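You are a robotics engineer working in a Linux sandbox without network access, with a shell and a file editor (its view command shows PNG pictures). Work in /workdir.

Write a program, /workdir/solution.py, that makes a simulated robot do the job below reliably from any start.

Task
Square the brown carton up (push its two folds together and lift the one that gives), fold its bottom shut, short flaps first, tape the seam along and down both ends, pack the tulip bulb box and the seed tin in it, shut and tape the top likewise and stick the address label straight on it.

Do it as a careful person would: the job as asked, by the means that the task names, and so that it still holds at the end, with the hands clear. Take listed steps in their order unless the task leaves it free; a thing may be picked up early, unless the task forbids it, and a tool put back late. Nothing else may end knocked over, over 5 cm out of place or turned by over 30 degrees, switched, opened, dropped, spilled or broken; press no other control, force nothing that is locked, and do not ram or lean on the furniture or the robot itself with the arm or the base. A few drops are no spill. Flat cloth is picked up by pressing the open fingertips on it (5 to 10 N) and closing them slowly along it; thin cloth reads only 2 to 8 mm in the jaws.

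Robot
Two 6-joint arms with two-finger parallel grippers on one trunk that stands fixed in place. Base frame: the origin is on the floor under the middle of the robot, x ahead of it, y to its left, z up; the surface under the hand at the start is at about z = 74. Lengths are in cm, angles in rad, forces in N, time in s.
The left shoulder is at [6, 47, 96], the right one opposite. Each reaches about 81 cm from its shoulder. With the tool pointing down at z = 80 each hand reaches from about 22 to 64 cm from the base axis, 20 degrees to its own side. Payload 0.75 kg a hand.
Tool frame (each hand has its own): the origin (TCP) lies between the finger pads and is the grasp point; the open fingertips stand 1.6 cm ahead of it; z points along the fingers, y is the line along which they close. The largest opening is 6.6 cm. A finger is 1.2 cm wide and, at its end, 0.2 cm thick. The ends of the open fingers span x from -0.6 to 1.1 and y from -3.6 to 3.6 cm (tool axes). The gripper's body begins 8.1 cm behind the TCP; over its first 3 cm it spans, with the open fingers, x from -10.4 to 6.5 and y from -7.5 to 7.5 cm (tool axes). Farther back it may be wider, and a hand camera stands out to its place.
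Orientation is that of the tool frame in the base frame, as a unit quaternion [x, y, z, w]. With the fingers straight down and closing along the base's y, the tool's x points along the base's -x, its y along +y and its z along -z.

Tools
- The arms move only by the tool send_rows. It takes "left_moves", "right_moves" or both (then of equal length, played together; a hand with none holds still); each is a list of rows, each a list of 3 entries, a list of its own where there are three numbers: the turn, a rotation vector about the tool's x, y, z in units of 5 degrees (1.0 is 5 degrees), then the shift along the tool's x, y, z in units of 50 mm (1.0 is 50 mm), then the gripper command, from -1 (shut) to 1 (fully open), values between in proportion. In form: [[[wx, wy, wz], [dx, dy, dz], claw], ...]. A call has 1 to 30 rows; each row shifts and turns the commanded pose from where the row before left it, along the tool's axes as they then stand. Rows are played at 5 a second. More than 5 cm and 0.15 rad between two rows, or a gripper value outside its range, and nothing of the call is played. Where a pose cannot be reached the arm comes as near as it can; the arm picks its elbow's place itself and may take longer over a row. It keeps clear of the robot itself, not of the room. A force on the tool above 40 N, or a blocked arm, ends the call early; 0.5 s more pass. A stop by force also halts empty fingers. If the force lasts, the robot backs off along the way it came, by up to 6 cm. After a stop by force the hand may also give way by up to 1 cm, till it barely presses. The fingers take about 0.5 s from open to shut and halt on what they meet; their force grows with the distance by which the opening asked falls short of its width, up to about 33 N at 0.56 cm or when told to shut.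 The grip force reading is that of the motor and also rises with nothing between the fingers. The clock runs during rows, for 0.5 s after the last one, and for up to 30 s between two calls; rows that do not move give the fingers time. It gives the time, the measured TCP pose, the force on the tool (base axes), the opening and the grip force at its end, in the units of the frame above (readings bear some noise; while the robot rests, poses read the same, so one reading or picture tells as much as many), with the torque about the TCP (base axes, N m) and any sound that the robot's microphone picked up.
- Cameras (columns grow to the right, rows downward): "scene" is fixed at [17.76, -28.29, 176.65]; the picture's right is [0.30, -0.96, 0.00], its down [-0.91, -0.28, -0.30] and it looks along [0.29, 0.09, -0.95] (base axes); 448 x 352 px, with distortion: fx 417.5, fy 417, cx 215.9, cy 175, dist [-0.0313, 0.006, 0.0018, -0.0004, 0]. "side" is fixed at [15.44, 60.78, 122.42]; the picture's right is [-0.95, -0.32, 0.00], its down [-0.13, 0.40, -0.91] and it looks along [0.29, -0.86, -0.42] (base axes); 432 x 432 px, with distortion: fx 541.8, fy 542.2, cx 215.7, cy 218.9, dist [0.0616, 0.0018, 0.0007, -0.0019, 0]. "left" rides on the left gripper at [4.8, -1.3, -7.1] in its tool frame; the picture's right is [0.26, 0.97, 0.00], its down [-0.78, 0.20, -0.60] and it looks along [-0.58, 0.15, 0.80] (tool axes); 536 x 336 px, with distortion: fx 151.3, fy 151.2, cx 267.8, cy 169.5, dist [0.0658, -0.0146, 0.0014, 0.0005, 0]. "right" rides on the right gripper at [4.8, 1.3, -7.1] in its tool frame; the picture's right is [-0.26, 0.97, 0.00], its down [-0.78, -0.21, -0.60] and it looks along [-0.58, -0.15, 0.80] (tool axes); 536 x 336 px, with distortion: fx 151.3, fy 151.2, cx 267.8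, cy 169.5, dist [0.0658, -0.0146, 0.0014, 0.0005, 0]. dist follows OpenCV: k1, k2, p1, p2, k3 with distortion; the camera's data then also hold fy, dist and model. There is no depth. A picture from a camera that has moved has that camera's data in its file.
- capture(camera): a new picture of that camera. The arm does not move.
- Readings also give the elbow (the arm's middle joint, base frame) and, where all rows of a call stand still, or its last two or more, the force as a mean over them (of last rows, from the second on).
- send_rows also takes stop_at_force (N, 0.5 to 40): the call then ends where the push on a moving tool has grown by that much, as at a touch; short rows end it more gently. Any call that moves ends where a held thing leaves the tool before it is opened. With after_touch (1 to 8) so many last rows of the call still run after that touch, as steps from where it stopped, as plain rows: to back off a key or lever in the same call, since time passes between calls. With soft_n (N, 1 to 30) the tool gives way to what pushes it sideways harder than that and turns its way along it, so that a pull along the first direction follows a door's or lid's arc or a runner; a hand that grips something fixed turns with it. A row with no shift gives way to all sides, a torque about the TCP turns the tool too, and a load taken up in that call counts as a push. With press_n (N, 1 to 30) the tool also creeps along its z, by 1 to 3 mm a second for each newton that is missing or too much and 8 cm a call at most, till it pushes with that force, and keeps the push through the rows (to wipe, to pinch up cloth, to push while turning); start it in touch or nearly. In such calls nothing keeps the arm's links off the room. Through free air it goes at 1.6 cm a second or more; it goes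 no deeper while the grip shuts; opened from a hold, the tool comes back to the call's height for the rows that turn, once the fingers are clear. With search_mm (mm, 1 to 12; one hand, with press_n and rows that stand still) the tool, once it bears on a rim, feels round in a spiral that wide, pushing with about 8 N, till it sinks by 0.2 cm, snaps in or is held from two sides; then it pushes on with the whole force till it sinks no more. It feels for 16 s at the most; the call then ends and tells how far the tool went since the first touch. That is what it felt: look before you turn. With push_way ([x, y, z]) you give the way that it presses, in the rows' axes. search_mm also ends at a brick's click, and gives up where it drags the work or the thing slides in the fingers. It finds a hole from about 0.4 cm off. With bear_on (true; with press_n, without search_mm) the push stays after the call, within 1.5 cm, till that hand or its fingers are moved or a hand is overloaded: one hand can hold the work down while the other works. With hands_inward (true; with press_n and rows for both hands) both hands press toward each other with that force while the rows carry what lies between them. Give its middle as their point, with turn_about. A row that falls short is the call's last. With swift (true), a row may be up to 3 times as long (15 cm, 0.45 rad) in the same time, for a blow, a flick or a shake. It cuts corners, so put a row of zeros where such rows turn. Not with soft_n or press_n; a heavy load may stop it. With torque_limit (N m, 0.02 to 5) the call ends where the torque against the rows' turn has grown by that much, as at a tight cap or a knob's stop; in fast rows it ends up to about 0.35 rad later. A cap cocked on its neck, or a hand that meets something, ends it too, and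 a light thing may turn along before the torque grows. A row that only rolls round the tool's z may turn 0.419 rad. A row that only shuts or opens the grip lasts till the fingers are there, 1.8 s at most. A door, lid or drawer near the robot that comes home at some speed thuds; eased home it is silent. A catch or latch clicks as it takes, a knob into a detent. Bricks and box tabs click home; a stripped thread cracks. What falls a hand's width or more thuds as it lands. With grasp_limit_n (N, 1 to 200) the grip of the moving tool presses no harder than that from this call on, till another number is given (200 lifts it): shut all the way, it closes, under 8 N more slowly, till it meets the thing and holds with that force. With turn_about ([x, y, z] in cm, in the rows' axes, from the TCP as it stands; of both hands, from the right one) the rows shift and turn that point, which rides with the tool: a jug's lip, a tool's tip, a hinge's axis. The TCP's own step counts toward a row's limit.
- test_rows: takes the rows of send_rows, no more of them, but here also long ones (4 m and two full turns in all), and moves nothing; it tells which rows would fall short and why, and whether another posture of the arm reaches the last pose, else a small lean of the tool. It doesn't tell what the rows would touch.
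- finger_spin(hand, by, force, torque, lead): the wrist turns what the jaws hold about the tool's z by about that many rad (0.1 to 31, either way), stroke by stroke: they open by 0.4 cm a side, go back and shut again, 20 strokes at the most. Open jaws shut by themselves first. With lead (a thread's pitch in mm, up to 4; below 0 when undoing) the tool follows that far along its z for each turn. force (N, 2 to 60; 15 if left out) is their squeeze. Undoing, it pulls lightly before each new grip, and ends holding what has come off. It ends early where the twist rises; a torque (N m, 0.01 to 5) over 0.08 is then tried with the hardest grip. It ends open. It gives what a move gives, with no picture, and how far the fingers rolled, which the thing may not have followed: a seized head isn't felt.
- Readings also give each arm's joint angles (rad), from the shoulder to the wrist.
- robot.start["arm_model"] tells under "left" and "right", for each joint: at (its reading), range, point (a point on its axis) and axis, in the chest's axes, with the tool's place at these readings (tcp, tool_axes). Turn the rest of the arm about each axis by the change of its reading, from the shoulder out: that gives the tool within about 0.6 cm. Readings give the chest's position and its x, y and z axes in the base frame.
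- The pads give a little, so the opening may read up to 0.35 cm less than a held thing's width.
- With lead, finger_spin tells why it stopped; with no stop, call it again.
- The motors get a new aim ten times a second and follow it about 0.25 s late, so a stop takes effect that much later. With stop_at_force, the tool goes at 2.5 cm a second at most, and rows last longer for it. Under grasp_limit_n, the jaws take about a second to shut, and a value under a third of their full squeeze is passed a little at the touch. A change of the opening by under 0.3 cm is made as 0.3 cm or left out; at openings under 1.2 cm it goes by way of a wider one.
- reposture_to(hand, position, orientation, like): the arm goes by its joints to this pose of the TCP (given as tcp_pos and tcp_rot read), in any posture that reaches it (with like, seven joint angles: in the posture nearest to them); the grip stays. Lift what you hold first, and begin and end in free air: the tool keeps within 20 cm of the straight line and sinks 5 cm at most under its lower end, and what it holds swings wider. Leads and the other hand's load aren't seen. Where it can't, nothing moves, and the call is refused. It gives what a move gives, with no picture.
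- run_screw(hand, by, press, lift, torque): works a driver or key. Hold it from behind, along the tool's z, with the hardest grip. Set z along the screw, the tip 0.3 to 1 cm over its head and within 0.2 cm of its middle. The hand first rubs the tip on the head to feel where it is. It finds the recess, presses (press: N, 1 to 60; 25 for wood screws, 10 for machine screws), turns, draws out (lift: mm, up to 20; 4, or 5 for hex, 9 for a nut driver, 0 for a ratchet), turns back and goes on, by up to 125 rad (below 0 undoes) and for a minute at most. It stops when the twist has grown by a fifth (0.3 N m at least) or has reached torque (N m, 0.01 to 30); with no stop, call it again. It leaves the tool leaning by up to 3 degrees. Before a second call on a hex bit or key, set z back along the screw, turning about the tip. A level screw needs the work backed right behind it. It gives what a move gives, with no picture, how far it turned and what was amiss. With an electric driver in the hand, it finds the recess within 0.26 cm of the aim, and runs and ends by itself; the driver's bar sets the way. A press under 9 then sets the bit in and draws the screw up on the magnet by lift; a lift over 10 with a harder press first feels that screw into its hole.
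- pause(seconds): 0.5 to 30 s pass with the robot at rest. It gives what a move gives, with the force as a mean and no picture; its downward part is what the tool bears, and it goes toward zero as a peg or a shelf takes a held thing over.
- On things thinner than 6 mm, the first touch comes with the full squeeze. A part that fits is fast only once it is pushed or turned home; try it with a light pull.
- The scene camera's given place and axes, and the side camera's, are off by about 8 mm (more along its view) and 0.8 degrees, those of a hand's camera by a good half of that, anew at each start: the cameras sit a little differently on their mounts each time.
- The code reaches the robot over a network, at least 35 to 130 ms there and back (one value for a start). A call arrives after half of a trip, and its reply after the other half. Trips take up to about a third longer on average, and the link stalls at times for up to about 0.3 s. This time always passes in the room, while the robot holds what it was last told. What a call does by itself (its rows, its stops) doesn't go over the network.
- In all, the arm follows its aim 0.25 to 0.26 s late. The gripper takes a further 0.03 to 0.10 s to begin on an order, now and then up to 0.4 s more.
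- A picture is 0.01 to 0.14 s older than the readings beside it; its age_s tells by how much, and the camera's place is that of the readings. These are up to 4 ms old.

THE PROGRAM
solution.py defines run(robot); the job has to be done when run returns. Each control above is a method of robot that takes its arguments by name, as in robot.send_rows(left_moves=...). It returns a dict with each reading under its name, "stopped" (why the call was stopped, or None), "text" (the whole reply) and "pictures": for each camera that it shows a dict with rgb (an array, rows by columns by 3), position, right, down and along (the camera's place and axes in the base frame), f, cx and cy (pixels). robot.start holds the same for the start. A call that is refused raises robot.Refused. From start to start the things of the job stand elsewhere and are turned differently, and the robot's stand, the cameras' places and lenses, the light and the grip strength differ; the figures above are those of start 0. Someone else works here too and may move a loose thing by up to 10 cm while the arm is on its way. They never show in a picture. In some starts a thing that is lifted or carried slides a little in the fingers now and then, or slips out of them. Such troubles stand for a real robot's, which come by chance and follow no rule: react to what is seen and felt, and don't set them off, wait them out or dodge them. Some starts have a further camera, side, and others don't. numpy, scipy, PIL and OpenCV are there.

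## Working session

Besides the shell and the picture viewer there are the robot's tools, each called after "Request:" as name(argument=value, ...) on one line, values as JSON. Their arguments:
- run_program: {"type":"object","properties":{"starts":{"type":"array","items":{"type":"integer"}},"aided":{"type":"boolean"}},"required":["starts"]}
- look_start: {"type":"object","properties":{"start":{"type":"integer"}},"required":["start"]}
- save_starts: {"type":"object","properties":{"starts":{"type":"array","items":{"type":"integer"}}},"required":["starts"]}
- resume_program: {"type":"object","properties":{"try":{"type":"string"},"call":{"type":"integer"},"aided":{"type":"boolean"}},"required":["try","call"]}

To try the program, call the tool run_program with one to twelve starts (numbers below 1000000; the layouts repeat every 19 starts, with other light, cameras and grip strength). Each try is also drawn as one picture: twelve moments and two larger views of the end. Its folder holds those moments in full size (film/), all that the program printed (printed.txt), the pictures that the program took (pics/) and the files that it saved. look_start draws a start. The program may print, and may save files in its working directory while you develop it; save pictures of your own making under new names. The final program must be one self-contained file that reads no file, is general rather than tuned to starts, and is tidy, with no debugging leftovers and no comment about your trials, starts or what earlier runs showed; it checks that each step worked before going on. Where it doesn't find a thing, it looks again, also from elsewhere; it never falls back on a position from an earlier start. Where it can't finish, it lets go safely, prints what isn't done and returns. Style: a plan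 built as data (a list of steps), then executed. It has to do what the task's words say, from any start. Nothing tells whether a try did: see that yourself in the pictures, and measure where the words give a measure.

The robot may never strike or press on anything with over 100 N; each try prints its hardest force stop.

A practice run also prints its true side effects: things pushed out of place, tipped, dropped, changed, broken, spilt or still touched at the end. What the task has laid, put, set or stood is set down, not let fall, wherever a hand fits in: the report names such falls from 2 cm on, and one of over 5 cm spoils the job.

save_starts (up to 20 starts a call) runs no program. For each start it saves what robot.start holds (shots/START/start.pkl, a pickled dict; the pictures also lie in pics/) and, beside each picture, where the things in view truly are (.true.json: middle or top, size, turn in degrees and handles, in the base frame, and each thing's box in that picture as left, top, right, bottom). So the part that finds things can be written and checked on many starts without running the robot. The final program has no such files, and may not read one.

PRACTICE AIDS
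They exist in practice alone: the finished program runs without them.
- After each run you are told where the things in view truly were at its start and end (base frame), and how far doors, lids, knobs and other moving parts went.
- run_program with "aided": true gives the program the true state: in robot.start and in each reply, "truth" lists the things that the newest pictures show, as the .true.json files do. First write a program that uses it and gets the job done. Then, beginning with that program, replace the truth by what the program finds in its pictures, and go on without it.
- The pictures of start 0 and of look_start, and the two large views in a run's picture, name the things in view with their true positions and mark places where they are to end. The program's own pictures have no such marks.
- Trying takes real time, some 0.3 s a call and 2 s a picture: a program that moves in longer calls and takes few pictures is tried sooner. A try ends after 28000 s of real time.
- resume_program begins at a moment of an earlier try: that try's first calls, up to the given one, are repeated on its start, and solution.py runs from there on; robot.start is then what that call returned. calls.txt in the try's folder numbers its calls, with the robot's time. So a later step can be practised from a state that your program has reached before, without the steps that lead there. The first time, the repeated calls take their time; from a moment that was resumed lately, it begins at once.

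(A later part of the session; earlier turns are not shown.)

Request:
run_program(starts=[32,36,59,62,64,68,70,72,74,75,77,78], aided=true)

```text
start 32: the program ran to its end; ended at 1303 s after 874 calls; force stops 1, the hardest at 49 N; side effects: none; picture: runs/116_start32/film.png
truly, at the start (base frame, cm): brown carton middle [30.0, -22.0, 74.2], turned -90.0 degrees; tulip bulb box middle [24.3, -0.1, 77.5], turned -107.0 degrees; brown carton inside top [25.5, -22.0, 81.8], turned -90.0 degrees; seed tin middle [35.9, 10.0, 77.7], turned -171.0 degrees; address label middle [44.0, 1.5, 81.5], turned -90.0 degrees; label feeder middle [46.6, 1.5, 77.7], turned -90.0 degrees; brown carton left top flap middle [38.5, -19.0, 74.8], turned to 0.0 degrees (shut 90.0, open 0.0); brown carton left wall middle [30.0, -19.0, 74.8], turned to 2.0 degrees (shut 90.0, open 0.0); brown carton back top flap middle [38.9, -37.0, 75.1], turned to 0.0 degrees (shut 90.0, open 0.0); brown carton back wall middle [30.0, -37.0, 75.1], turned to 178.0 degrees (shut 90.0, open 0.0); brown carton right top flap middle [38.5, -40.0, 74.4], turned to -0.0 degrees (shut 90.0, open 0.0); brown carton front top flap middle [38.9, -22.0, 74.2], turned to 0.0 degrees (shut 90.0, open 0.0); brown carton right wall middle [30.0, -40.0, 74.4], turned to 2.0 degrees (shut 90.0, open 0.0); brown carton left bottom flap middle [21.5, -19.0, 74.8], turned to 0.0 degrees (shut 90.0, open 0.0); brown carton back bottom flap middle [21.1, -37.0, 75.1], turned to 0.0 degrees (shut 90.0, open 0.0); brown carton front bottom flap middle [21.1, -22.0, 74.2], turned to 0.0 degrees (shut 90.0, open 0.0)
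truly, at the end (base frame, cm): brown carton middle [35.5, -6.1, 79.2], turned -69.0 degrees; tulip bulb box middle [28.4, -9.0, 78.0], turned 18.0 degrees; brown carton inside top [28.4, -8.8, 74.8], turned -69.0 degrees; seed tin middle [27.3, -2.9, 78.5], turned -65.0 degrees; address label middle [32.6, -7.5, 84.5], turned -150.0 degrees; red tape gun middle [33.5, -60.0, 76.9], turned 11.0 degrees
truly, parts that move: brown carton left top flap turns from 90 (shut) to 0 (open) degrees: 0 at the start, -5 to 94.2 on the way, 90 at the end; brown carton left wall turns from 90 (shut) to 0 (open) degrees: 2 at the start, 2 to 135 on the way, 88.7 at the end; brown carton back top flap turns from 90 (shut) to 0 (open) degrees: 0 at the start, -1.7 to 90.3 on the way, 90.2 at the end; brown carton back wall turns from 90 (shut) to 0 (open) degrees: 178 at the start, 45 to 178 on the way, 91.3 at the end; brown carton right top flap turns from 90 (shut) to 0 (open) degrees: -0 at the start, -0 to 133.7 on the way, 90 at the end; brown carton front top flap turns from 90 (shut) to 0 (open) degrees: 0 at the start, -1 to 90.4 on the way, 90.3 at the end; brown carton right wall turns from 90 (shut) to 0 (open) degrees: 2 at the start, 2 to 135 on the way, 88.7 at the end; brown carton left bottom flap turns from 90 (shut) to 0 (open) degrees: 0 at the start, 0 to 96.3 on the way, 89.7 at the end
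Trouble with 'slide the flat carton to where there is room': the flat carton did not come along
Trouble with 'turn the carton over': stopped in row 18 (right hand): the force on the tool passed its limit at 49 N (the readings are from after the stop); the commanded pose is now the measured one
Trouble with 'fold the top's far long flap': the far flap did not fold

start 36: the program ran to its end; ended at 747 s after 458 calls; force stops 0; side effects: none; picture: runs/116_start36/film.png
truly, at the start (base frame, cm): brown carton middle [30.2, -12.2, 74.2], turned -66.0 degrees; tulip bulb box middle [31.0, 6.0, 77.5], turned 15.0 degrees; brown carton inside top [26.1, -14.0, 81.8], turned -66.0 degrees; seed tin middle [22.3, 15.3, 77.7], turned -105.0 degrees; address label middle [36.1, 19.0, 81.5], turned -54.0 degrees; label feeder middle [38.2, 20.5, 77.7], turned -54.0 degrees; brown carton back top flap middle [44.4, -22.3, 75.1], turned to 0.0 degrees (shut 90.0, open 0.0); brown carton back wall middle [36.2, -25.9, 75.1], turned to 178.0 degrees (shut 90.0, open 0.0); brown carton front top flap middle [38.3, -8.6, 74.2], turned to 0.0 degrees (shut 90.0, open 0.0); brown carton right top flap middle [45.2, -25.2, 74.4], turned to -0.0 degrees (shut 90.0, open 0.0); brown carton right wall middle [37.5, -28.7, 74.4], turned to 2.0 degrees (shut 90.0, open 0.0); brown carton left top flap middle [36.7, -6.0, 74.8], turned to 0.0 degrees (shut 90.0, open 0.0); brown carton left wall middle [28.9, -9.5, 74.8], turned to 2.0 degrees (shut 90.0, open 0.0); brown carton back bottom flap middle [28.1, -29.5, 75.1], turned to 0.0 degrees (shut 90.0, open 0.0); brown carton right bottom flap middle [29.7, -32.1, 74.4], turned to -0.0 degrees (shut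 90.0, open 0.0); brown carton front bottom flap middle [22.0, -15.8, 74.2], turned to 0.0 degrees (shut 90.0, open 0.0)
truly, at the end (base frame, cm): brown carton middle [29.6, -14.8, 86.6], turned -57.0 degrees; tulip bulb box middle [32.0, 33.9, 77.5], turned 15.0 degrees; brown carton inside top [36.0, -10.6, 91.1], turned -57.0 degrees; seed tin middle [23.8, 23.7, 77.7], turned -104.0 degrees; address label middle [36.1, 19.0, 81.5], turned -54.0 degrees; red tape gun middle [37.8, -53.2, 76.9], turned 11.0 degrees; label feeder middle [38.2, 20.5, 77.7], turned -54.0 degrees
truly, parts that move: brown carton back top flap turns from 90 (shut) to 0 (open) degrees: 0 at the start, -0.4 to 1.7 on the way, 0.6 at the end; brown carton back wall turns from 90 (shut) to 0 (open) degrees: 178 at the start, 45 to 178 on the way, 92.6 at the end; brown carton front top flap turns from 90 (shut) to 0 (open) degrees: 0 at the start, -0.1 to 2.4 on the way, 1.4 at the end; brown carton right top flap turns from 90 (shut) to 0 (open) degrees: -0 at the start, -0 to -0 on the way, 0 at the end; brown carton right wall turns from 90 (shut) to 0 (open) degrees: 2 at the start, 2 to 135 on the way, 87.4 at the end; brown carton left top flap turns from 90 (shut) to 0 (open) degrees: 0 at the start, 0 to 0 on the way, -0 at the end; brown carton left wall turns from 90 (shut) to 0 (open) degrees: 2 at the start, 2 to 135 on the way, 87.4 at the end; brown carton back bottom flap turns from 90 (shut) to 0 (open) degrees: 0 at the start, -8.3 to 65.7 on the way, 32 at the end
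Trouble with 'slide the flat carton to where there is room': the flat carton did not come along
Trouble with 'slide the flat carton to where there is room': the flat carton did not come along
Trouble with 'fold the bottom's far long flap': the far flap did not fold
Trouble with 'fold the bottom's far long flap': the far flap did not fold
Trouble with 'fold the bottom's far long flap': the far flap did not fold
Trouble with 'fold the bottom's far long flap': the far flap did not fold
GAVE UP at 9

start 59: the program ran to its end; ended at 400 s after 251 calls; force stops 0; side effects: none; picture: runs/116_start59/film.png
truly, at the start (base frame, cm): brown carton middle [38.5, -20.2, 74.2], turned -79.0 degrees; tulip bulb box middle [35.2, -0.4, 77.5], turned 172.0 degrees; brown carton inside top [34.1, -21.0, 81.8], turned -79.0 degrees; seed tin middle [40.1, 13.6, 77.7], turned 23.0 degrees; address label middle [47.0, 0.7, 81.5], turned -97.0 degrees; brown carton back bottom flap middle [32.5, -36.6, 75.1], turned to 0.0 degrees (shut 90.0, open 0.0); brown carton back wall middle [41.3, -34.9, 75.1], turned to 178.0 degrees (shut 90.0, open 0.0); brown carton right bottom flap middle [33.5, -39.5, 74.4], turned to -0.0 degrees (shut 90.0, open 0.0); brown carton front bottom flap middle [29.8, -21.8, 74.2], turned to 0.0 degrees (shut 90.0, open 0.0); label feeder middle [49.6, 0.4, 77.7], turned -97.0 degrees; brown carton right wall middle [41.8, -37.9, 74.4], turned to 2.0 degrees (shut 90.0, open 0.0); brown carton left bottom flap middle [29.6, -18.8, 74.8], turned to 0.0 degrees (shut 90.0, open 0.0); brown carton left wall middle [38.0, -17.2, 74.8], turned to 2.0 degrees (shut 90.0, open 0.0); brown carton back top flap middle [50.0,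 -33.3, 75.1], turned to 0.0 degrees (shut 90.0, open 0.0); brown carton front top flap middle [47.2, -18.6, 74.2], turned to 0.0 degrees (shut 90.0, open 0.0); brown carton left top flap middle [46.3, -15.7, 74.8], turned to 0.0 degrees (shut 90.0, open 0.0)
truly, at the end (base frame, cm): brown carton middle [30.3, -17.9, 74.2], turned -90.0 degrees; tulip bulb box middle [49.5, 21.9, 77.5], turned 172.0 degrees; brown carton inside top [25.8, -18.0, 81.8], turned -90.0 degrees; seed tin middle [40.1, 13.6, 77.7], turned 23.0 degrees; address label middle [47.0, 0.7, 81.5], turned -97.0 degrees; brown carton back bottom flap middle [21.5, -31.9, 80.3], turned to 0.0 degrees (shut 90.0, open 0.0); brown carton right bottom flap middle [22.0, -35.5, 77.1], turned to -0.0 degrees (shut 90.0, open 0.0); red tape gun middle [39.4, -52.8, 76.9], turned -2.0 degrees; brown carton right wall middle [30.4, -35.4, 77.1], turned to 22.6 degrees (shut 90.0, open 0.0); brown carton back wall middle [30.4, -31.8, 80.3], turned to 157.5 degrees (shut 90.0, open 0.0); brown carton right top flap middle [38.9, -35.4, 77.1], turned to 0.0 degrees (shut 90.0, open 0.0); brown carton back top flap middle [39.3, -31.7, 80.3], turned to 0.0 degrees (shut 90.0, open 0.0)
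truly, parts that move: brown carton back bottom flap turns from 90 (shut) to 0 (open) degrees: 0 at the start, 0 to 0 on the way, 0 at the end; brown carton back wall turns from 90 (shut) to 0 (open) degrees: 178 at the start, 108 to 178 on the way, 157.5 at the end; brown carton right bottom flap turns from 90 (shut) to 0 (open) degrees: -0 at the start, -0 to -0 on the way, -0 at the end; brown carton front bottom flap turns from 90 (shut) to 0 (open) degrees: 0 at the start, 0 to 0.2 on the way, 0.2 at the end; brown carton right wall turns from 90 (shut) to 0 (open) degrees: 2 at the start, 2 to 72 on the way, 22.6 at the end; brown carton left bottom flap turns from 90 (shut) to 0 (open) degrees: 0 at the start, 0 to 0 on the way, 0 at the end; brown carton left wall turns from 90 (shut) to 0 (open) degrees: 2 at the start, 2 to 72 on the way, 22.6 at the end; brown carton back top flap turns from 90 (shut) to 0 (open) degrees: 0 at the start, 0 to 0 on the way, 0 at the end
Trouble with 'slide the flat carton to where there is room': the flat carton did not come along
Trouble with 'square the carton up': the carton is not square
Trouble with 'square the carton up': the carton is not square
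Trouble with 'square the carton up': the carton is not square
GAVE UP at 6

start 62: the program ran to its end; ended at 661 s after 422 calls; force stops 2, the hardest at 46 N; side effects: none; picture: runs/116_start62/film.png
truly, at the start (base frame, cm): brown carton middle [38.9, -20.7, 74.2], turned -83.0 degrees; tulip bulb box middle [37.7, 1.1, 77.5], turned -22.0 degrees; brown carton inside top [34.4, -21.3, 81.8], turned -83.0 degrees; seed tin middle [34.9, 12.7, 77.7], turned 31.0 degrees; address label middle [59.1, 3.6, 81.5], turned -65.0 degrees; brown carton back wall middle [40.6, -35.6, 75.1], turned to 178.0 degrees (shut 90.0, open 0.0); brown carton back top flap middle [49.5, -34.6, 75.1], turned to 0.0 degrees (shut 90.0, open 0.0); brown carton right wall middle [41.0, -38.6, 74.4], turned to 2.0 degrees (shut 90.0, open 0.0); brown carton back bottom flap middle [31.8, -36.7, 75.1], turned to 0.0 degrees (shut 90.0, open 0.0); brown carton right bottom flap middle [32.5, -39.6, 74.4], turned to -0.0 degrees (shut 90.0, open 0.0); brown carton front top flap middle [47.7, -19.7, 74.2], turned to 0.0 degrees (shut 90.0, open 0.0); brown carton left wall middle [38.5, -17.8, 74.8], turned to 2.0 degrees (shut 90.0, open 0.0); brown carton left top flap middle [47.0, -16.8, 74.8], turned to 0.0 degrees (shut 90.0, open 0.0); red tape gun middle [42.5, -56.2, 76.9], turned 11.0 degrees; brown carton front bottom flap middle [30.1, -21.8, 74.2], turned to 0.0 degrees (shut 90.0, open 0.0); brown carton left bottom flap middle [30.1, -18.7, 74.8], turned to 0.0 degrees (shut 90.0, open 0.0)
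truly, at the end (base frame, cm): brown carton middle [30.9, -15.4, 86.6], turned -52.0 degrees; tulip bulb box middle [50.0, 19.9, 77.5], turned -23.0 degrees; brown carton inside top [37.0, -10.7, 91.1], turned -52.0 degrees; seed tin middle [36.2, 29.7, 77.7], turned 31.0 degrees; address label middle [59.1, 3.6, 81.5], turned -65.0 degrees; red tape gun middle [42.3, -56.3, 76.9], turned 11.0 degrees
truly, parts that move: brown carton back wall turns from 90 (shut) to 0 (open) degrees: 178 at the start, 45 to 178 on the way, 91.1 at the end; brown carton back top flap turns from 90 (shut) to 0 (open) degrees: 0 at the start, -0.3 to 8.4 on the way, 1.4 at the end; brown carton right wall turns from 90 (shut) to 0 (open) degrees: 2 at the start, 2 to 135 on the way, 88.9 at the end; brown carton back bottom flap turns from 90 (shut) to 0 (open) degrees: 0 at the start, -7.9 to 90.3 on the way, 90.2 at the end; brown carton right bottom flap turns from 90 (shut) to 0 (open) degrees: -0 at the start, -0 to 132.4 on the way, 89.9 at the end; brown carton front top flap turns from 90 (shut) to 0 (open) degrees: 0 at the start, -2.4 to 4.7 on the way, -1.2 at the end; brown carton left wall turns from 90 (shut) to 0 (open) degrees: 2 at the start, 2 to 135 on the way, 88.9 at the end; brown carton left top flap turns from 90 (shut) to 0 (open) degrees: 0 at the start, 0 to 0 on the way, -0 at the end
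Trouble with 'turn the carton over': stopped in row 6 (right hand): the force on the tool passed its limit at 40 N (the readings are from after the stop); the commanded pose is now the measured one
Trouble with 'turn the carton over': stopped in row 18 (right hand): the force on the tool passed its limit at 46 N (the readings are from after the stop); the commanded pose is now the measured one
GAVE UP at 14

start 64: the program ran to its end; ended at 722 s after 481 calls; force stops 1, the hardest at 47 N; side effects: none; picture: runs/116_start64/film.png
truly, at the start (base frame, cm): brown carton middle [35.8, -10.6, 74.2], turned -88.0 degrees; tulip bulb box middle [29.3, 10.2, 77.5], turned 1.0 degrees; brown carton inside top [31.4, -10.7, 81.8], turned -88.0 degrees; seed tin middle [27.2, 18.5, 77.7], turned -98.0 degrees; address label middle [48.2, 11.5, 81.5], turned -112.0 degrees; brown carton left bottom flap middle [27.2, -7.9, 74.8], turned to 0.0 degrees (shut 90.0, open 0.0); brown carton front bottom flap middle [26.9, -10.9, 74.2], turned to 0.0 degrees (shut 90.0, open 0.0); label feeder middle [50.6, 10.5, 77.7], turned -112.0 degrees; brown carton left wall middle [35.7, -7.6, 74.8], turned to 2.0 degrees (shut 90.0, open 0.0); brown carton back bottom flap middle [27.5, -25.9, 75.1], turned to 0.0 degrees (shut 90.0, open 0.0); brown carton back wall middle [36.4, -25.6, 75.1], turned to 178.0 degrees (shut 90.0, open 0.0); brown carton left top flap middle [44.2, -7.2, 74.8], turned to 0.0 degrees (shut 90.0, open 0.0); brown carton front top flap middle [44.7, -10.2, 74.2], turned to 0.0 degrees (shut 90.0, open 0.0); brown carton right bottom flap middle [28.0, -28.9, 74.4], turned to -0.0 degrees (shut 90.0, open 0.0); brown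 carton right wall middle [36.5, -28.6, 74.4], turned to 2.0 degrees (shut 90.0, open 0.0); brown carton back top flap middle [45.3, -25.2, 75.1], turned to 0.0 degrees (shut 90.0, open 0.0)
truly, at the end (base frame, cm): brown carton middle [33.0, -13.5, 86.6], turned -60.0 degrees; tulip bulb box middle [37.6, 32.4, 77.5], turned 2.0 degrees; brown carton inside top [39.6, -9.7, 91.1], turned -60.0 degrees; seed tin middle [27.1, 28.2, 77.7], turned -102.0 degrees; address label middle [48.2, 11.5, 81.5], turned -112.0 degrees; red tape gun middle [35.8, -49.0, 76.9], turned 19.0 degrees
truly, parts that move: brown carton left bottom flap turns from 90 (shut) to 0 (open) degrees: 0 at the start, 0 to 95.3 on the way, 89.9 at the end; brown carton front bottom flap turns from 90 (shut) to 0 (open) degrees: 0 at the start, -0.1 to 90.3 on the way, 90.2 at the end; brown carton left wall turns from 90 (shut) to 0 (open) degrees: 2 at the start, 2 to 135 on the way, 88.1 at the end; brown carton back bottom flap turns from 90 (shut) to 0 (open) degrees: 0 at the start, -11.5 to 90.4 on the way, 90.2 at the end; brown carton back wall turns from 90 (shut) to 0 (open) degrees: 178 at the start, 45 to 178 on the way, 91.9 at the end; brown carton left top flap turns from 90 (shut) to 0 (open) degrees: 0 at the start, 0 to 0.8 on the way, 0.7 at the end; brown carton front top flap turns from 90 (shut) to 0 (open) degrees: 0 at the start, -2.3 to 2.2 on the way, -0.8 at the end; brown carton right bottom flap turns from 90 (shut) to 0 (open) degrees: -0 at the start, -0 to 133.9 on the way, 89.9 at the end
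Trouble with 'stand the seed tin out of the way': the seed tin has been moved
Trouble with 'turn the carton over': stopped in row 18 (right hand): the force on the tool passed its limit at 47 N (the readings are from after the stop); the commanded pose is now the measured one
Trouble with 'turn the carton over': the carton did not come along
GAVE UP at 14

start 68: the program ran to its end; ended at 1043 s after 716 calls; force stops 0; side effects: none; picture: runs/116_start68/film.png
truly, at the start (base frame, cm): brown carton middle [35.0, -27.0, 74.2], turned -90.0 degrees; tulip bulb box middle [38.7, -7.2, 77.5], turned -97.0 degrees; brown carton inside top [30.5, -27.0, 81.8], turned -90.0 degrees; seed tin middle [28.4, -9.9, 77.7], turned 46.0 degrees; address label middle [49.0, -3.5, 81.5], turned -90.0 degrees; brown carton back top flap middle [43.9, -42.0, 75.1], turned to 0.0 degrees (shut 90.0, open 0.0); brown carton back wall middle [35.0, -42.0, 75.1], turned to 178.0 degrees (shut 90.0, open 0.0); label feeder middle [51.6, -3.5, 77.7], turned -90.0 degrees; brown carton back bottom flap middle [26.1, -42.0, 75.1], turned to 0.0 degrees (shut 90.0, open 0.0); brown carton front top flap middle [43.9, -27.0, 74.2], turned to 0.0 degrees (shut 90.0, open 0.0); brown carton left top flap middle [43.5, -24.0, 74.8], turned to 0.0 degrees (shut 90.0, open 0.0); red tape gun middle [38.9, -65.1, 76.9], turned 10.0 degrees; brown carton left wall middle [35.0, -24.0, 74.8], turned to 2.0 degrees (shut 90.0, open 0.0); brown carton front bottom flap middle [26.1, -27.0, 74.2], turned to 0.0 degrees (shut 90.0, open 0.0); leaflet middle [70.9, -38.5, 87.3], turned -90.0 degrees; brown carton left bottom flap middle [26.5, -24.0, 74.8], turned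 to 0.0 degrees (shut 90.0, open 0.0)
truly, at the end (base frame, cm): brown carton middle [43.6, -16.4, 79.2], turned -71.0 degrees; tulip bulb box middle [36.6, -18.5, 77.8], turned 15.0 degrees; seed tin middle [36.0, -12.7, 78.5], turned 154.0 degrees; address label middle [39.9, -17.2, 84.5], turned -163.0 degrees; red tape gun middle [38.7, -65.3, 76.9], turned 12.0 degrees
truly, parts that move: brown carton back top flap turns from 90 (shut) to 0 (open) degrees: 0 at the start, -0.2 to 90.3 on the way, 90.2 at the end; brown carton back wall turns from 90 (shut) to 0 (open) degrees: 178 at the start, 45 to 178 on the way, 89.6 at the end; brown carton back bottom flap turns from 90 (shut) to 0 (open) degrees: 0 at the start, -11.1 to 90.4 on the way, 90 at the end; brown carton front top flap turns from 90 (shut) to 0 (open) degrees: 0 at the start, -0.7 to 90.3 on the way, 90.3 at the end; brown carton left top flap turns from 90 (shut) to 0 (open) degrees: 0 at the start, -1.7 to 95.3 on the way, 90 at the end; brown carton left wall turns from 90 (shut) to 0 (open) degrees: 2 at the start, 2 to 135 on the way, 90.4 at the end; brown carton front bottom flap turns from 90 (shut) to 0 (open) degrees: 0 at the start, -0.5 to 90.3 on the way, 90 at the end; brown carton left bottom flap turns from 90 (shut) to 0 (open) degrees: 0 at the start, 0 to 95.7 on the way, 89.7 at the end
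Trouble with 'stand the tulip bulb box out of the way': the tulip bulb box has been moved

start 70: the program ran to its end; ended at 652 s after 427 calls; force stops 1, the hardest at 65 N; side effects: order carton left top is still touched; picture: runs/116_start70/film.png
truly, at the start (base frame, cm): brown carton middle [30.0, -22.0, 74.2], turned -90.0 degrees; tulip bulb box middle [24.3, -0.1, 77.5], turned -107.0 degrees; brown carton inside top [25.5, -22.0, 81.8], turned -90.0 degrees; seed tin middle [35.9, 10.0, 77.7], turned -171.0 degrees; address label middle [44.0, 1.5, 81.5], turned -90.0 degrees; label feeder middle [46.6, 1.5, 77.7], turned -90.0 degrees; brown carton back top flap middle [38.9, -37.0, 75.1], turned to 0.0 degrees (shut 90.0, open 0.0); brown carton back wall middle [30.0, -37.0, 75.1], turned to 178.0 degrees (shut 90.0, open 0.0); brown carton front top flap middle [38.9, -22.0, 74.2], turned to 0.0 degrees (shut 90.0, open 0.0); brown carton left top flap middle [38.5, -19.0, 74.8], turned to 0.0 degrees (shut 90.0, open 0.0); brown carton left wall middle [30.0, -19.0, 74.8], turned to 2.0 degrees (shut 90.0, open 0.0); brown carton right top flap middle [38.5, -40.0, 74.4], turned to -0.0 degrees (shut 90.0, open 0.0); brown carton right wall middle [30.0, -40.0, 74.4], turned to 2.0 degrees (shut 90.0, open 0.0); brown carton back bottom flap middle [21.1, -37.0, 75.1], turned to 0.0 degrees (shut 90.0, open 0.0); brown carton front bottom flap middle [21.1, -22.0, 74.2], turned to 0.0 degrees (shut 90.0, open 0.0); brown carton left bottom flap middle [21.5, -19.0, 74.8], turned to 0.0 degrees (shut 90.0, open 0.0)
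truly, at the end (base frame, cm): brown carton middle [29.1, -7.1, 93.5], turned -55.0 degrees; tulip bulb box middle [46.1, 17.3, 77.5], turned -107.0 degrees; brown carton inside top [35.4, -2.7, 89.1], turned -55.0 degrees; seed tin middle [37.9, 25.6, 77.7], turned -171.0 degrees; address label middle [44.0, 1.5, 81.5], turned -90.0 degrees; red tape gun middle [33.4, -60.1, 76.9], turned 11.0 degrees; brown carton left wall middle [26.3, 3.7, 86.8], turned to 87.8 degrees (shut 90.0, open 0.0); brown carton left bottom flap middle [31.8, 2.8, 89.3], turned to 89.8 degrees (shut 90.0, open 0.0)
truly, parts that move: brown carton back top flap turns from 90 (shut) to 0 (open) degrees: 0 at the start, -0.3 to 4.6 on the way, 2.5 at the end; brown carton back wall turns from 90 (shut) to 0 (open) degrees: 178 at the start, 45 to 178 on the way, 92.2 at the end; brown carton front top flap turns from 90 (shut) to 0 (open) degrees: 0 at the start, -0.1 to 4.4 on the way, 0.2 at the end; brown carton left top flap turns from 90 (shut) to 0 (open) degrees: 0 at the start, 0 to 27.6 on the way, 13.8 at the end; brown carton left wall turns from 90 (shut) to 0 (open) degrees: 2 at the start, 2 to 135 on the way, 87.8 at the end; brown carton right top flap turns from 90 (shut) to 0 (open) degrees: -0 at the start, -0 to -0 on the way, 0 at the end; brown carton right wall turns from 90 (shut) to 0 (open) degrees: 2 at the start, 2 to 135 on the way, 87.8 at the end; brown carton back bottom flap turns from 90 (shut) to 0 (open) degrees: 0 at the start, -15.7 to 90.3 on the way, 90.2 at the end
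Trouble with 'slide the flat carton to where there is room': the flat carton did not come along
Trouble with 'turn the carton over': stopped in row 21 (right hand): the force on the tool passed its limit at 65 N (the readings are from after the stop); the commanded pose is now the measured one
Trouble with 'turn the carton over': the standing carton is not to be seen
GAVE UP at 14

start 72: the program ran to its end; ended at 943 s after 626 calls; force stops 1, the hardest at 46 N; side effects: none; picture: runs/116_start72/film.png
truly, at the start (base frame, cm): brown carton middle [41.8, -11.2, 74.2], turned -109.0 degrees; tulip bulb box middle [43.5, 11.7, 77.5], turned 92.0 degrees; brown carton inside top [37.6, -9.8, 81.8], turned -109.0 degrees; seed tin middle [30.1, 19.5, 77.7], turned -98.0 degrees; address label middle [59.4, 8.2, 81.5], turned -101.0 degrees; brown carton left bottom flap middle [34.8, -5.6, 74.8], turned to 0.0 degrees (shut 90.0, open 0.0); brown carton front bottom flap middle [33.4, -8.4, 74.2], turned to 0.0 degrees (shut 90.0, open 0.0); brown carton left wall middle [42.8, -8.4, 74.8], turned to 2.0 degrees (shut 90.0, open 0.0); brown carton back bottom flap middle [28.6, -22.5, 75.1], turned to 0.0 degrees (shut 90.0, open 0.0); brown carton back wall middle [37.0, -25.4, 75.1], turned to 178.0 degrees (shut 90.0, open 0.0); brown carton right bottom flap middle [27.9, -25.5, 74.4], turned to -0.0 degrees (shut 90.0, open 0.0); brown carton left top flap middle [50.8, -11.1, 74.8], turned to 0.0 degrees (shut 90.0, open 0.0); brown carton front top flap middle [50.2, -14.1, 74.2], turned to 0.0 degrees (shut 90.0, open 0.0); brown carton back top flap middle [45.4, -28.3, 75.1], turned to 0.0 degrees (shut 90.0, open 0.0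); label feeder middle [61.9, 7.7, 77.7], turned -101.0 degrees
truly, at the end (base frame, cm): brown carton middle [33.5, -14.0, 86.6], turned -61.0 degrees; tulip bulb box middle [50.3, 22.0, 77.5], turned 152.0 degrees; brown carton inside top [40.2, -10.3, 91.1], turned -61.0 degrees; seed tin middle [30.0, 29.8, 77.7], turned -98.0 degrees; address label middle [59.4, 8.2, 81.5], turned -101.0 degrees; red tape gun middle [44.3, -49.8, 76.9], turned -1.0 degrees
truly, parts that move: brown carton left bottom flap turns from 90 (shut) to 0 (open) degrees: 0 at the start, 0 to 111.2 on the way, 89.9 at the end; brown carton front bottom flap turns from 90 (shut) to 0 (open) degrees: 0 at the start, 0 to 90.3 on the way, 90.2 at the end; brown carton left wall turns from 90 (shut) to 0 (open) degrees: 2 at the start, 2 to 135 on the way, 88.3 at the end; brown carton back bottom flap turns from 90 (shut) to 0 (open) degrees: 0 at the start, -6.9 to 90.3 on the way, 90.2 at the end; brown carton back wall turns from 90 (shut) to 0 (open) degrees: 178 at the start, 45 to 178 on the way, 91.7 at the end; brown carton right bottom flap turns from 90 (shut) to 0 (open) degrees: -0 at the start, -0 to 143.2 on the way, 89.9 at the end; brown carton left top flap turns from 90 (shut) to 0 (open) degrees: 0 at the start, 0 to 0 on the way, -0 at the end; brown carton front top flap turns from 90 (shut) to 0 (open) degrees: 0 at the start, -6 to 3.1 on the way, -0.8 at the end
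Trouble with 'fold the bottom's far long flap': the far flap did not fold
Trouble with 'fold the bottom's far long flap': the far flap did not fold
Trouble with 'turn the carton over': stopped in row 18 (right hand): the force on the tool passed its limit at 46 N (the readings are from after the stop); the commanded pose is now the measured one
Trouble with 'turn the carton over': the carton did not come along
GAVE UP at 14

start 74: the program ran to its end; ended at 795 s after 505 calls; force stops 1, the hardest at 40 N; side effects: none; picture: runs/116_start74/film.png
truly, at the start (base frame, cm): brown carton middle [30.2, -12.2, 74.2], turned -66.0 degrees; tulip bulb box middle [31.0, 6.0, 77.5], turned 15.0 degrees; brown carton inside top [26.1, -14.0, 81.8], turned -66.0 degrees; seed tin middle [22.3, 15.3, 77.7], turned -105.0 degrees; address label middle [36.1, 19.0, 81.5], turned -54.0 degrees; label feeder middle [38.2, 20.5, 77.7], turned -54.0 degrees; brown carton left top flap middle [36.7, -6.0, 74.8], turned to 0.0 degrees (shut 90.0, open 0.0); brown carton left wall middle [28.9, -9.5, 74.8], turned to 2.0 degrees (shut 90.0, open 0.0); brown carton back wall middle [36.2, -25.9, 75.1], turned to 178.0 degrees (shut 90.0, open 0.0); brown carton left bottom flap middle [21.2, -12.9, 74.8], turned to 0.0 degrees (shut 90.0, open 0.0); brown carton front bottom flap middle [22.0, -15.8, 74.2], turned to 0.0 degrees (shut 90.0, open 0.0); brown carton front top flap middle [38.3, -8.6, 74.2], turned to 0.0 degrees (shut 90.0, open 0.0); brown carton back bottom flap middle [28.1, -29.5, 75.1], turned to 0.0 degrees (shut 90.0, open 0.0); brown carton back top flap middle [44.4, -22.3, 75.1], turned to 0.0 degrees (shut 90.0, open 0.0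); brown carton right wall middle [37.5, -28.7, 74.4], turned to 2.0 degrees (shut 90.0, open 0.0); brown carton right bottom flap middle [29.7, -32.1, 74.4], turned to -0.0 degrees (shut 90.0, open 0.0)
truly, at the end (base frame, cm): brown carton middle [31.3, -13.7, 86.6], turned -54.0 degrees; tulip bulb box middle [35.6, -6.6, 95.4], turned 35.0 degrees; brown carton inside top [37.5, -9.1, 91.1], turned -54.0 degrees; seed tin middle [23.8, 23.9, 77.7], turned -104.0 degrees; address label middle [36.1, 19.0, 81.5], turned -54.0 degrees; red tape gun middle [38.2, -53.2, 76.9], turned 11.0 degrees; label feeder middle [38.2, 20.5, 77.7], turned -54.0 degrees
truly, parts that move: brown carton left top flap turns from 90 (shut) to 0 (open) degrees: 0 at the start, 0 to 0 on the way, -0 at the end; brown carton left wall turns from 90 (shut) to 0 (open) degrees: 2 at the start, 2 to 135 on the way, 89.2 at the end; brown carton back wall turns from 90 (shut) to 0 (open) degrees: 178 at the start, 45 to 178 on the way, 90.8 at the end; brown carton left bottom flap turns from 90 (shut) to 0 (open) degrees: 0 at the start, 0 to 111.1 on the way, 90 at the end; brown carton front bottom flap turns from 90 (shut) to 0 (open) degrees: 0 at the start, -1.5 to 90.3 on the way, 90.3 at the end; brown carton front top flap turns from 90 (shut) to 0 (open) degrees: 0 at the start, -0.5 to 2.8 on the way, 1.1 at the end; brown carton back bottom flap turns from 90 (shut) to 0 (open) degrees: 0 at the start, -8.8 to 90.3 on the way, 90.3 at the end; brown carton back top flap turns from 90 (shut) to 0 (open) degrees: 0 at the start, -1.2 to 1.8 on the way, 1 at the end
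Trouble with 'slide the flat carton to where there is room': the flat carton did not come along
Trouble with 'fold the bottom's far long flap': the far flap did not fold
Trouble with 'pack the tulip bulb box': stopped in row 4 (left hand): the force on the tool passed its limit at 40 N (the readings are from after the stop); the commanded pose is now the measured one
Trouble with 'pack the seed tin': the left hand cannot work at [24. 24. 89.]
Trouble with 'pack the seed tin': the left hand cannot work at [24. 24. 89.]
Trouble with 'pack the seed tin': the left hand cannot work at [24. 24. 89.]
GAVE UP at 16

start 75: the program ran to its end; ended at 1247 s after 807 calls; force stops 1, the hardest at 46 N; side effects: none; picture: runs/116_start75/film.png
truly, at the start (base frame, cm): tulip bulb box middle [32.2, 11.3, 77.5], turned 59.0 degrees; brown carton inside top [41.2, -13.7, 81.8], turned -91.0 degrees; seed tin middle [40.0, 24.0, 77.7], turned -132.0 degrees; address label middle [56.7, 6.3, 81.5], turned -70.0 degrees; brown carton back bottom flap middle [36.4, -28.6, 75.1], turned to 0.0 degrees (shut 90.0, open 0.0); brown carton front bottom flap middle [36.7, -13.6, 74.2], turned to 0.0 degrees (shut 90.0, open 0.0); brown carton left bottom flap middle [37.2, -10.6, 74.8], turned to 0.0 degrees (shut 90.0, open 0.0); brown carton right bottom flap middle [36.8, -31.6, 74.4], turned to -0.0 degrees (shut 90.0, open 0.0); brown carton back wall middle [45.3, -28.8, 75.1], turned to 178.0 degrees (shut 90.0, open 0.0); brown carton left wall middle [45.7, -10.8, 74.8], turned to 2.0 degrees (shut 90.0, open 0.0); brown carton right wall middle [45.2, -31.8, 74.4], turned to 2.0 degrees (shut 90.0, open 0.0); label feeder middle [59.2, 7.2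, 77.7], turned -70.0 degrees; brown carton back top flap middle [54.2, -29.0, 75.1], turned to 0.0 degrees (shut 90.0, open 0.0); brown carton front top flap middle [54.5, -14.0, 74.2], turned to 0.0 degrees (shut 90.0, open 0.0); brown carton left top flap middle [54.2, -11.0, 74.8], turned to 0.0 degrees (shut 90.0, open 0.0); red tape gun middle [47.0, -48.3, 76.9], turned 10.0 degrees
truly, at the end (base frame, cm): tulip bulb box middle [38.8, -15.2, 77.8], turned 6.0 degrees; brown carton inside top [39.1, -15.1, 74.8], turned -84.0 degrees; seed tin middle [40.1, -8.9, 78.5], turned -42.0 degrees; address label middle [42.9, -14.5, 84.5], turned -175.0 degrees
truly, parts that move: brown carton back bottom flap turns from 90 (shut) to 0 (open) degrees: 0 at the start, -5.7 to 90.3 on the way, 90 at the end; brown carton front bottom flap turns from 90 (shut) to 0 (open) degrees: 0 at the start, 0 to 90.3 on the way, 90 at the end; brown carton left bottom flap turns from 90 (shut) to 0 (open) degrees: 0 at the start, 0 to 93.5 on the way, 89.7 at the end; brown carton right bottom flap turns from 90 (shut) to 0 (open) degrees: -0 at the start, -0 to 130.8 on the way, 89.7 at the end; brown carton back wall turns from 90 (shut) to 0 (open) degrees: 178 at the start, 45 to 178 on the way, 91.6 at the end; brown carton left wall turns from 90 (shut) to 0 (open) degrees: 2 at the start, 2 to 135 on the way, 88.4 at the end; brown carton right wall turns from 90 (shut) to 0 (open) degrees: 2 at the start, 2 to 135 on the way, 88.4 at the end; brown carton back top flap turns from 90 (shut) to 0 (open) degrees: 0 at the start, -0.7 to 90.3 on the way, 90.2 at the end
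Trouble with 'turn the carton over': stopped in row 18 (right hand): the force on the tool passed its limit at 46 N (the readings are from after the stop); the commanded pose is now the measured one

start 77: the program ran to its end; ended at 1036 s after 685 calls; force stops 0; side effects: none; picture: runs/116_start77/film.png
truly, at the start (base frame, cm): brown carton middle [45.0, -22.0, 74.2], turned -90.0 degrees; tulip bulb box middle [40.5, -3.3, 77.5], turned -2.0 degrees; brown carton inside top [40.5, -22.0, 81.8], turned -90.0 degrees; seed tin middle [47.4, 8.4, 77.7], turned -31.0 degrees; address label middle [59.0, 1.5, 81.5], turned -90.0 degrees; brown carton left bottom flap middle [36.5, -19.0, 74.8], turned to 0.0 degrees (shut 90.0, open 0.0); brown carton front bottom flap middle [36.1, -22.0, 74.2], turned to 0.0 degrees (shut 90.0, open 0.0); brown carton left wall middle [45.0, -19.0, 74.8], turned to 2.0 degrees (shut 90.0, open 0.0); brown carton back bottom flap middle [36.1, -37.0, 75.1], turned to 0.0 degrees (shut 90.0, open 0.0); brown carton back wall middle [45.0, -37.0, 75.1], turned to 178.0 degrees (shut 90.0, open 0.0); brown carton right bottom flap middle [36.5, -40.0, 74.4], turned to -0.0 degrees (shut 90.0, open 0.0); brown carton right wall middle [45.0, -40.0, 74.4], turned to 2.0 degrees (shut 90.0, open 0.0); brown carton left top flap middle [53.5, -19.0, 74.8], turned to 0.0 degrees (shut 90.0, open 0.0); brown carton front top flap middle [53.9, -22.0, 74.2], turned to 0.0 degrees (shut 90.0, open 0.0); brown carton back top flap middle [53.9, -37.0, 75.1], turned to 0.0 degrees (shut 90.0, open 0.0); label feeder middle [61.6, 1.5, 77.7], turned -90.0 degrees
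truly, at the end (base frame, cm): brown carton middle [49.0, -13.0, 79.2], turned -83.0 degrees; tulip bulb box middle [41.2, -14.3, 77.8], turned 10.0 degrees; brown carton inside top [41.3, -14.0, 74.8], turned -83.0 degrees; seed tin middle [39.3, -9.0, 78.5], turned -122.0 degrees; address label middle [44.3, -13.3, 84.5], turned -175.0 degrees
truly, parts that move: brown carton left bottom flap turns from 90 (shut) to 0 (open) degrees: 0 at the start, 0 to 93.8 on the way, 89.7 at the end; brown carton front bottom flap turns from 90 (shut) to 0 (open) degrees: 0 at the start, 0 to 90.3 on the way, 90 at the end; brown carton left wall turns from 90 (shut) to 0 (open) degrees: 2 at the start, 2 to 135 on the way, 88.2 at the end; brown carton back bottom flap turns from 90 (shut) to 0 (open) degrees: 0 at the start, -7.5 to 90.4 on the way, 90 at the end; brown carton back wall turns from 90 (shut) to 0 (open) degrees: 178 at the start, 45 to 178 on the way, 91.8 at the end; brown carton right bottom flap turns from 90 (shut) to 0 (open) degrees: -0 at the start, -0 to 131.9 on the way, 89.7 at the end; brown carton right wall turns from 90 (shut) to 0 (open) degrees: 2 at the start, 2 to 135 on the way, 88.2 at the end; brown carton left top flap turns from 90 (shut) to 0 (open) degrees: 0 at the start, -1.5 to 94.9 on the way, 90 at the end

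start 78: the program ran to its end; ended at 1031 s after 680 calls; force stops 1, the hardest at 52 N; side effects: order gun is still touched; picture: runs/116_start78/film.png
truly, at the start (base frame, cm): brown carton middle [38.5, -20.2, 74.2], turned -79.0 degrees; tulip bulb box middle [35.2, -0.4, 77.5], turned 172.0 degrees; brown carton inside top [34.1, -21.0, 81.8], turned -79.0 degrees; seed tin middle [40.1, 13.6, 77.7], turned 23.0 degrees; address label middle [47.0, 0.7, 81.5], turned -97.0 degrees; label feeder middle [49.6, 0.4, 77.7], turned -97.0 degrees; brown carton back wall middle [41.3, -34.9, 75.1], turned to 178.0 degrees (shut 90.0, open 0.0); brown carton back top flap middle [50.0, -33.3, 75.1], turned to 0.0 degrees (shut 90.0, open 0.0); red tape gun middle [39.4, -52.8, 76.9], turned -2.0 degrees; brown carton back bottom flap middle [32.5, -36.6, 75.1], turned to 0.0 degrees (shut 90.0, open 0.0); brown carton right bottom flap middle [33.5, -39.5, 74.4], turned to -0.0 degrees (shut 90.0, open 0.0); brown carton front top flap middle [47.2, -18.6, 74.2], turned to 0.0 degrees (shut 90.0, open 0.0); brown carton left wall middle [38.0, -17.2, 74.8], turned to 2.0 degrees (shut 90.0, open 0.0); brown carton left top flap middle [46.3, -15.7, 74.8], turned to 0.0 degrees (shut 90.0, open 0.0); brown carton left bottom flap middle [29.6, -18.8, 74.8], turned to 0.0 degrees (shut 90.0, open 0.0); brown carton front bottom flap middle [29.8, -21.8, 74.2], turned to 0.0 degrees (shut 90.0, open 0.0)
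truly, at the end (base frame, cm): brown carton middle [39.8, -9.7, 79.2], turned -72.0 degrees; tulip bulb box middle [32.6, -12.0, 78.0], turned -165.0 degrees; brown carton inside top [32.5, -12.1, 74.8], turned -72.0 degrees; seed tin middle [32.0, -6.1, 78.5], turned 133.0 degrees; address label middle [47.0, 0.7, 81.5], turned -97.0 degrees; red tape gun middle [31.4, -52.1, 80.9], turned -5.0 degrees
truly, parts that move: brown carton back wall turns from 90 (shut) to 0 (open) degrees: 178 at the start, 45 to 178 on the way, 91.1 at the end; brown carton back top flap turns from 90 (shut) to 0 (open) degrees: 0 at the start, -2.4 to 90.3 on the way, 52.9 at the end; brown carton back bottom flap turns from 90 (shut) to 0 (open) degrees: 0 at the start, -11.4 to 90.3 on the way, 90 at the end; brown carton right bottom flap turns from 90 (shut) to 0 (open) degrees: -0 at the start, -0 to 131.5 on the way, 89.7 at the end; brown carton front top flap turns from 90 (shut) to 0 (open) degrees: 0 at the start, -7.2 to 90.3 on the way, 52.1 at the end; brown carton left wall turns from 90 (shut) to 0 (open) degrees: 2 at the start, 2 to 135 on the way, 88.9 at the end; brown carton left top flap turns from 90 (shut) to 0 (open) degrees: 0 at the start, -1.7 to 97 on the way, 87.9 at the end; brown carton left bottom flap turns from 90 (shut) to 0 (open) degrees: 0 at the start, 0 to 95.1 on the way, 89.7 at the end
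Trouble with 'slide the flat carton to where there is room': the flat carton did not come along
Trouble with 'turn the carton over': stopped in row 18 (right hand): the force on the tool passed its limit at 52 N (the readings are from after the stop); the commanded pose is now the measured one
Trouble with 'pack the seed tin': stopped in row 5 (left hand): the held thing left the tool; the commanded pose is now the measured one
Trouble with 'take the tape gun again': stopped in row 11 (right hand): the held thing left the tool; the commanded pose is now the measured one
Trouble with 'take the tape gun again': the tape gun is not to be seen
Trouble with 'take the tape gun again': the tape gun is not to be seen
Trouble with 'take the tape gun again': the tape gun is not to be seen
GAVE UP at 21
```

```bash
cd /workdir && wc -l src/* && diff /tmp/src_115/70_pack.py src/70_pack.py | head -250
```

```text
   214 src/10_geometry.py
   263 src/20_rig.py
   254 src/30_camera.py
    95 src/35_fit.py
   106 src/40_things.py
   179 src/45_job.py
   212 src/55_square.py
   184 src/60_close.py
   219 src/65_tape.py
   188 src/70_pack.py
    74 src/75_label.py
   209 src/80_plan.py
   292 src/85_steps.py
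  2489 total
5,6c5,6
< def at_ends(axis, angle, off=0, steeper=0):
<     """Both hands at the end walls, on the axis that the carton has been turned about by angle."""
---
> def at_ends(axis, angle, off=0, steeper=0, lead=-10):
>     """Both hands at the end walls, on the axis that the carton has been turned about by angle; the left one is ahead by lead."""
8,9c8,9
<                       turn(axis.way(1), angle + lead) @ aim(axis.yaw + 90 + 90 * side, pitch * cos(angle + lead), 180))
<             for hand, side, pitch, lead in (("left", -1, 15 + steeper, np.copysign(15, angle)), ("right", 1, 20 + steeper / 2, 0))}
---
>                       turn(axis.way(1), roll) @ aim(axis.yaw + 90 + 90 * side, pitch * cos(roll), 180))
>             for hand, side, pitch, roll in (("left", -1, 15 + steeper, angle + lead), ("right", 1, 20 + steeper / 2, angle))}
17,24c17,28
<     turning = [(high[0].toward(high[1], angle / 180), angle) for angle in range(0, 181, 20)]
<     stages = [(start.moved(z=14), 0, 4), (start, 0, 2), (start, 0), *turning, (end.moved(z=6), 180),
<               (end.moved(z=1.5), 180), (end, 180), (end, 180, 2, 10), (end.moved(z=18), 180, 5, 10)]
< 
<     def hands(way, part=slice(None)):
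<         return {hand: [at_ends(axis, way * angle, *more)[hand] for axis, angle, *more in stages[part]] for hand in HANDS}
< 
<     way = max((1.0, -1.0), key=lambda w: min(rig.arms[hand].posture(path)[0] for hand, path in hands(w).items()))
---
>     turning = [(high[0].toward(high[1], angle / 180), angle, 0, 0) for angle in range(0, 181, 20)]
>     stages = [(start.moved(z=14), 0, 4, 0), (start, 0, 2, 0), (start, 0, 0, 0), *turning,
>               *[(end.moved(z=z), 180, off, steeper) for z, off, steeper in ((6, 0, 0), (1.5, 0, 0), (0, 0, 0), (0, 2, 10), (18, 5, 10))]]
> 
>     def hands(way, least):
>         return {hand: [at_ends(axis, way * angle, off, max(steeper, least), 15 * way)[hand] for axis, angle, off, steeper in stages]
>                 for hand in HANDS}
> 
>     def merit(how):
>         paths = hands(*how)
>         return min(*[rig.arms[hand].posture(paths[hand])[0] for hand in HANDS], 0.1,
>                    0.07 * job.clearance(hand_points(paths["left"]), job.box)) - how[1] / 400
28c32
<         rig.move(**hands(way, slice(first, last)), **options,
---
>         rig.move(**{hand: paths[hand][first:last] for hand in HANDS}, **options,
30a35
>     paths = hands(*max(product((1, -1), (0, 7, 14)), key=merit))
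32c37
<     rig.fly(**hands(way))
---
>     rig.fly(**paths)
```

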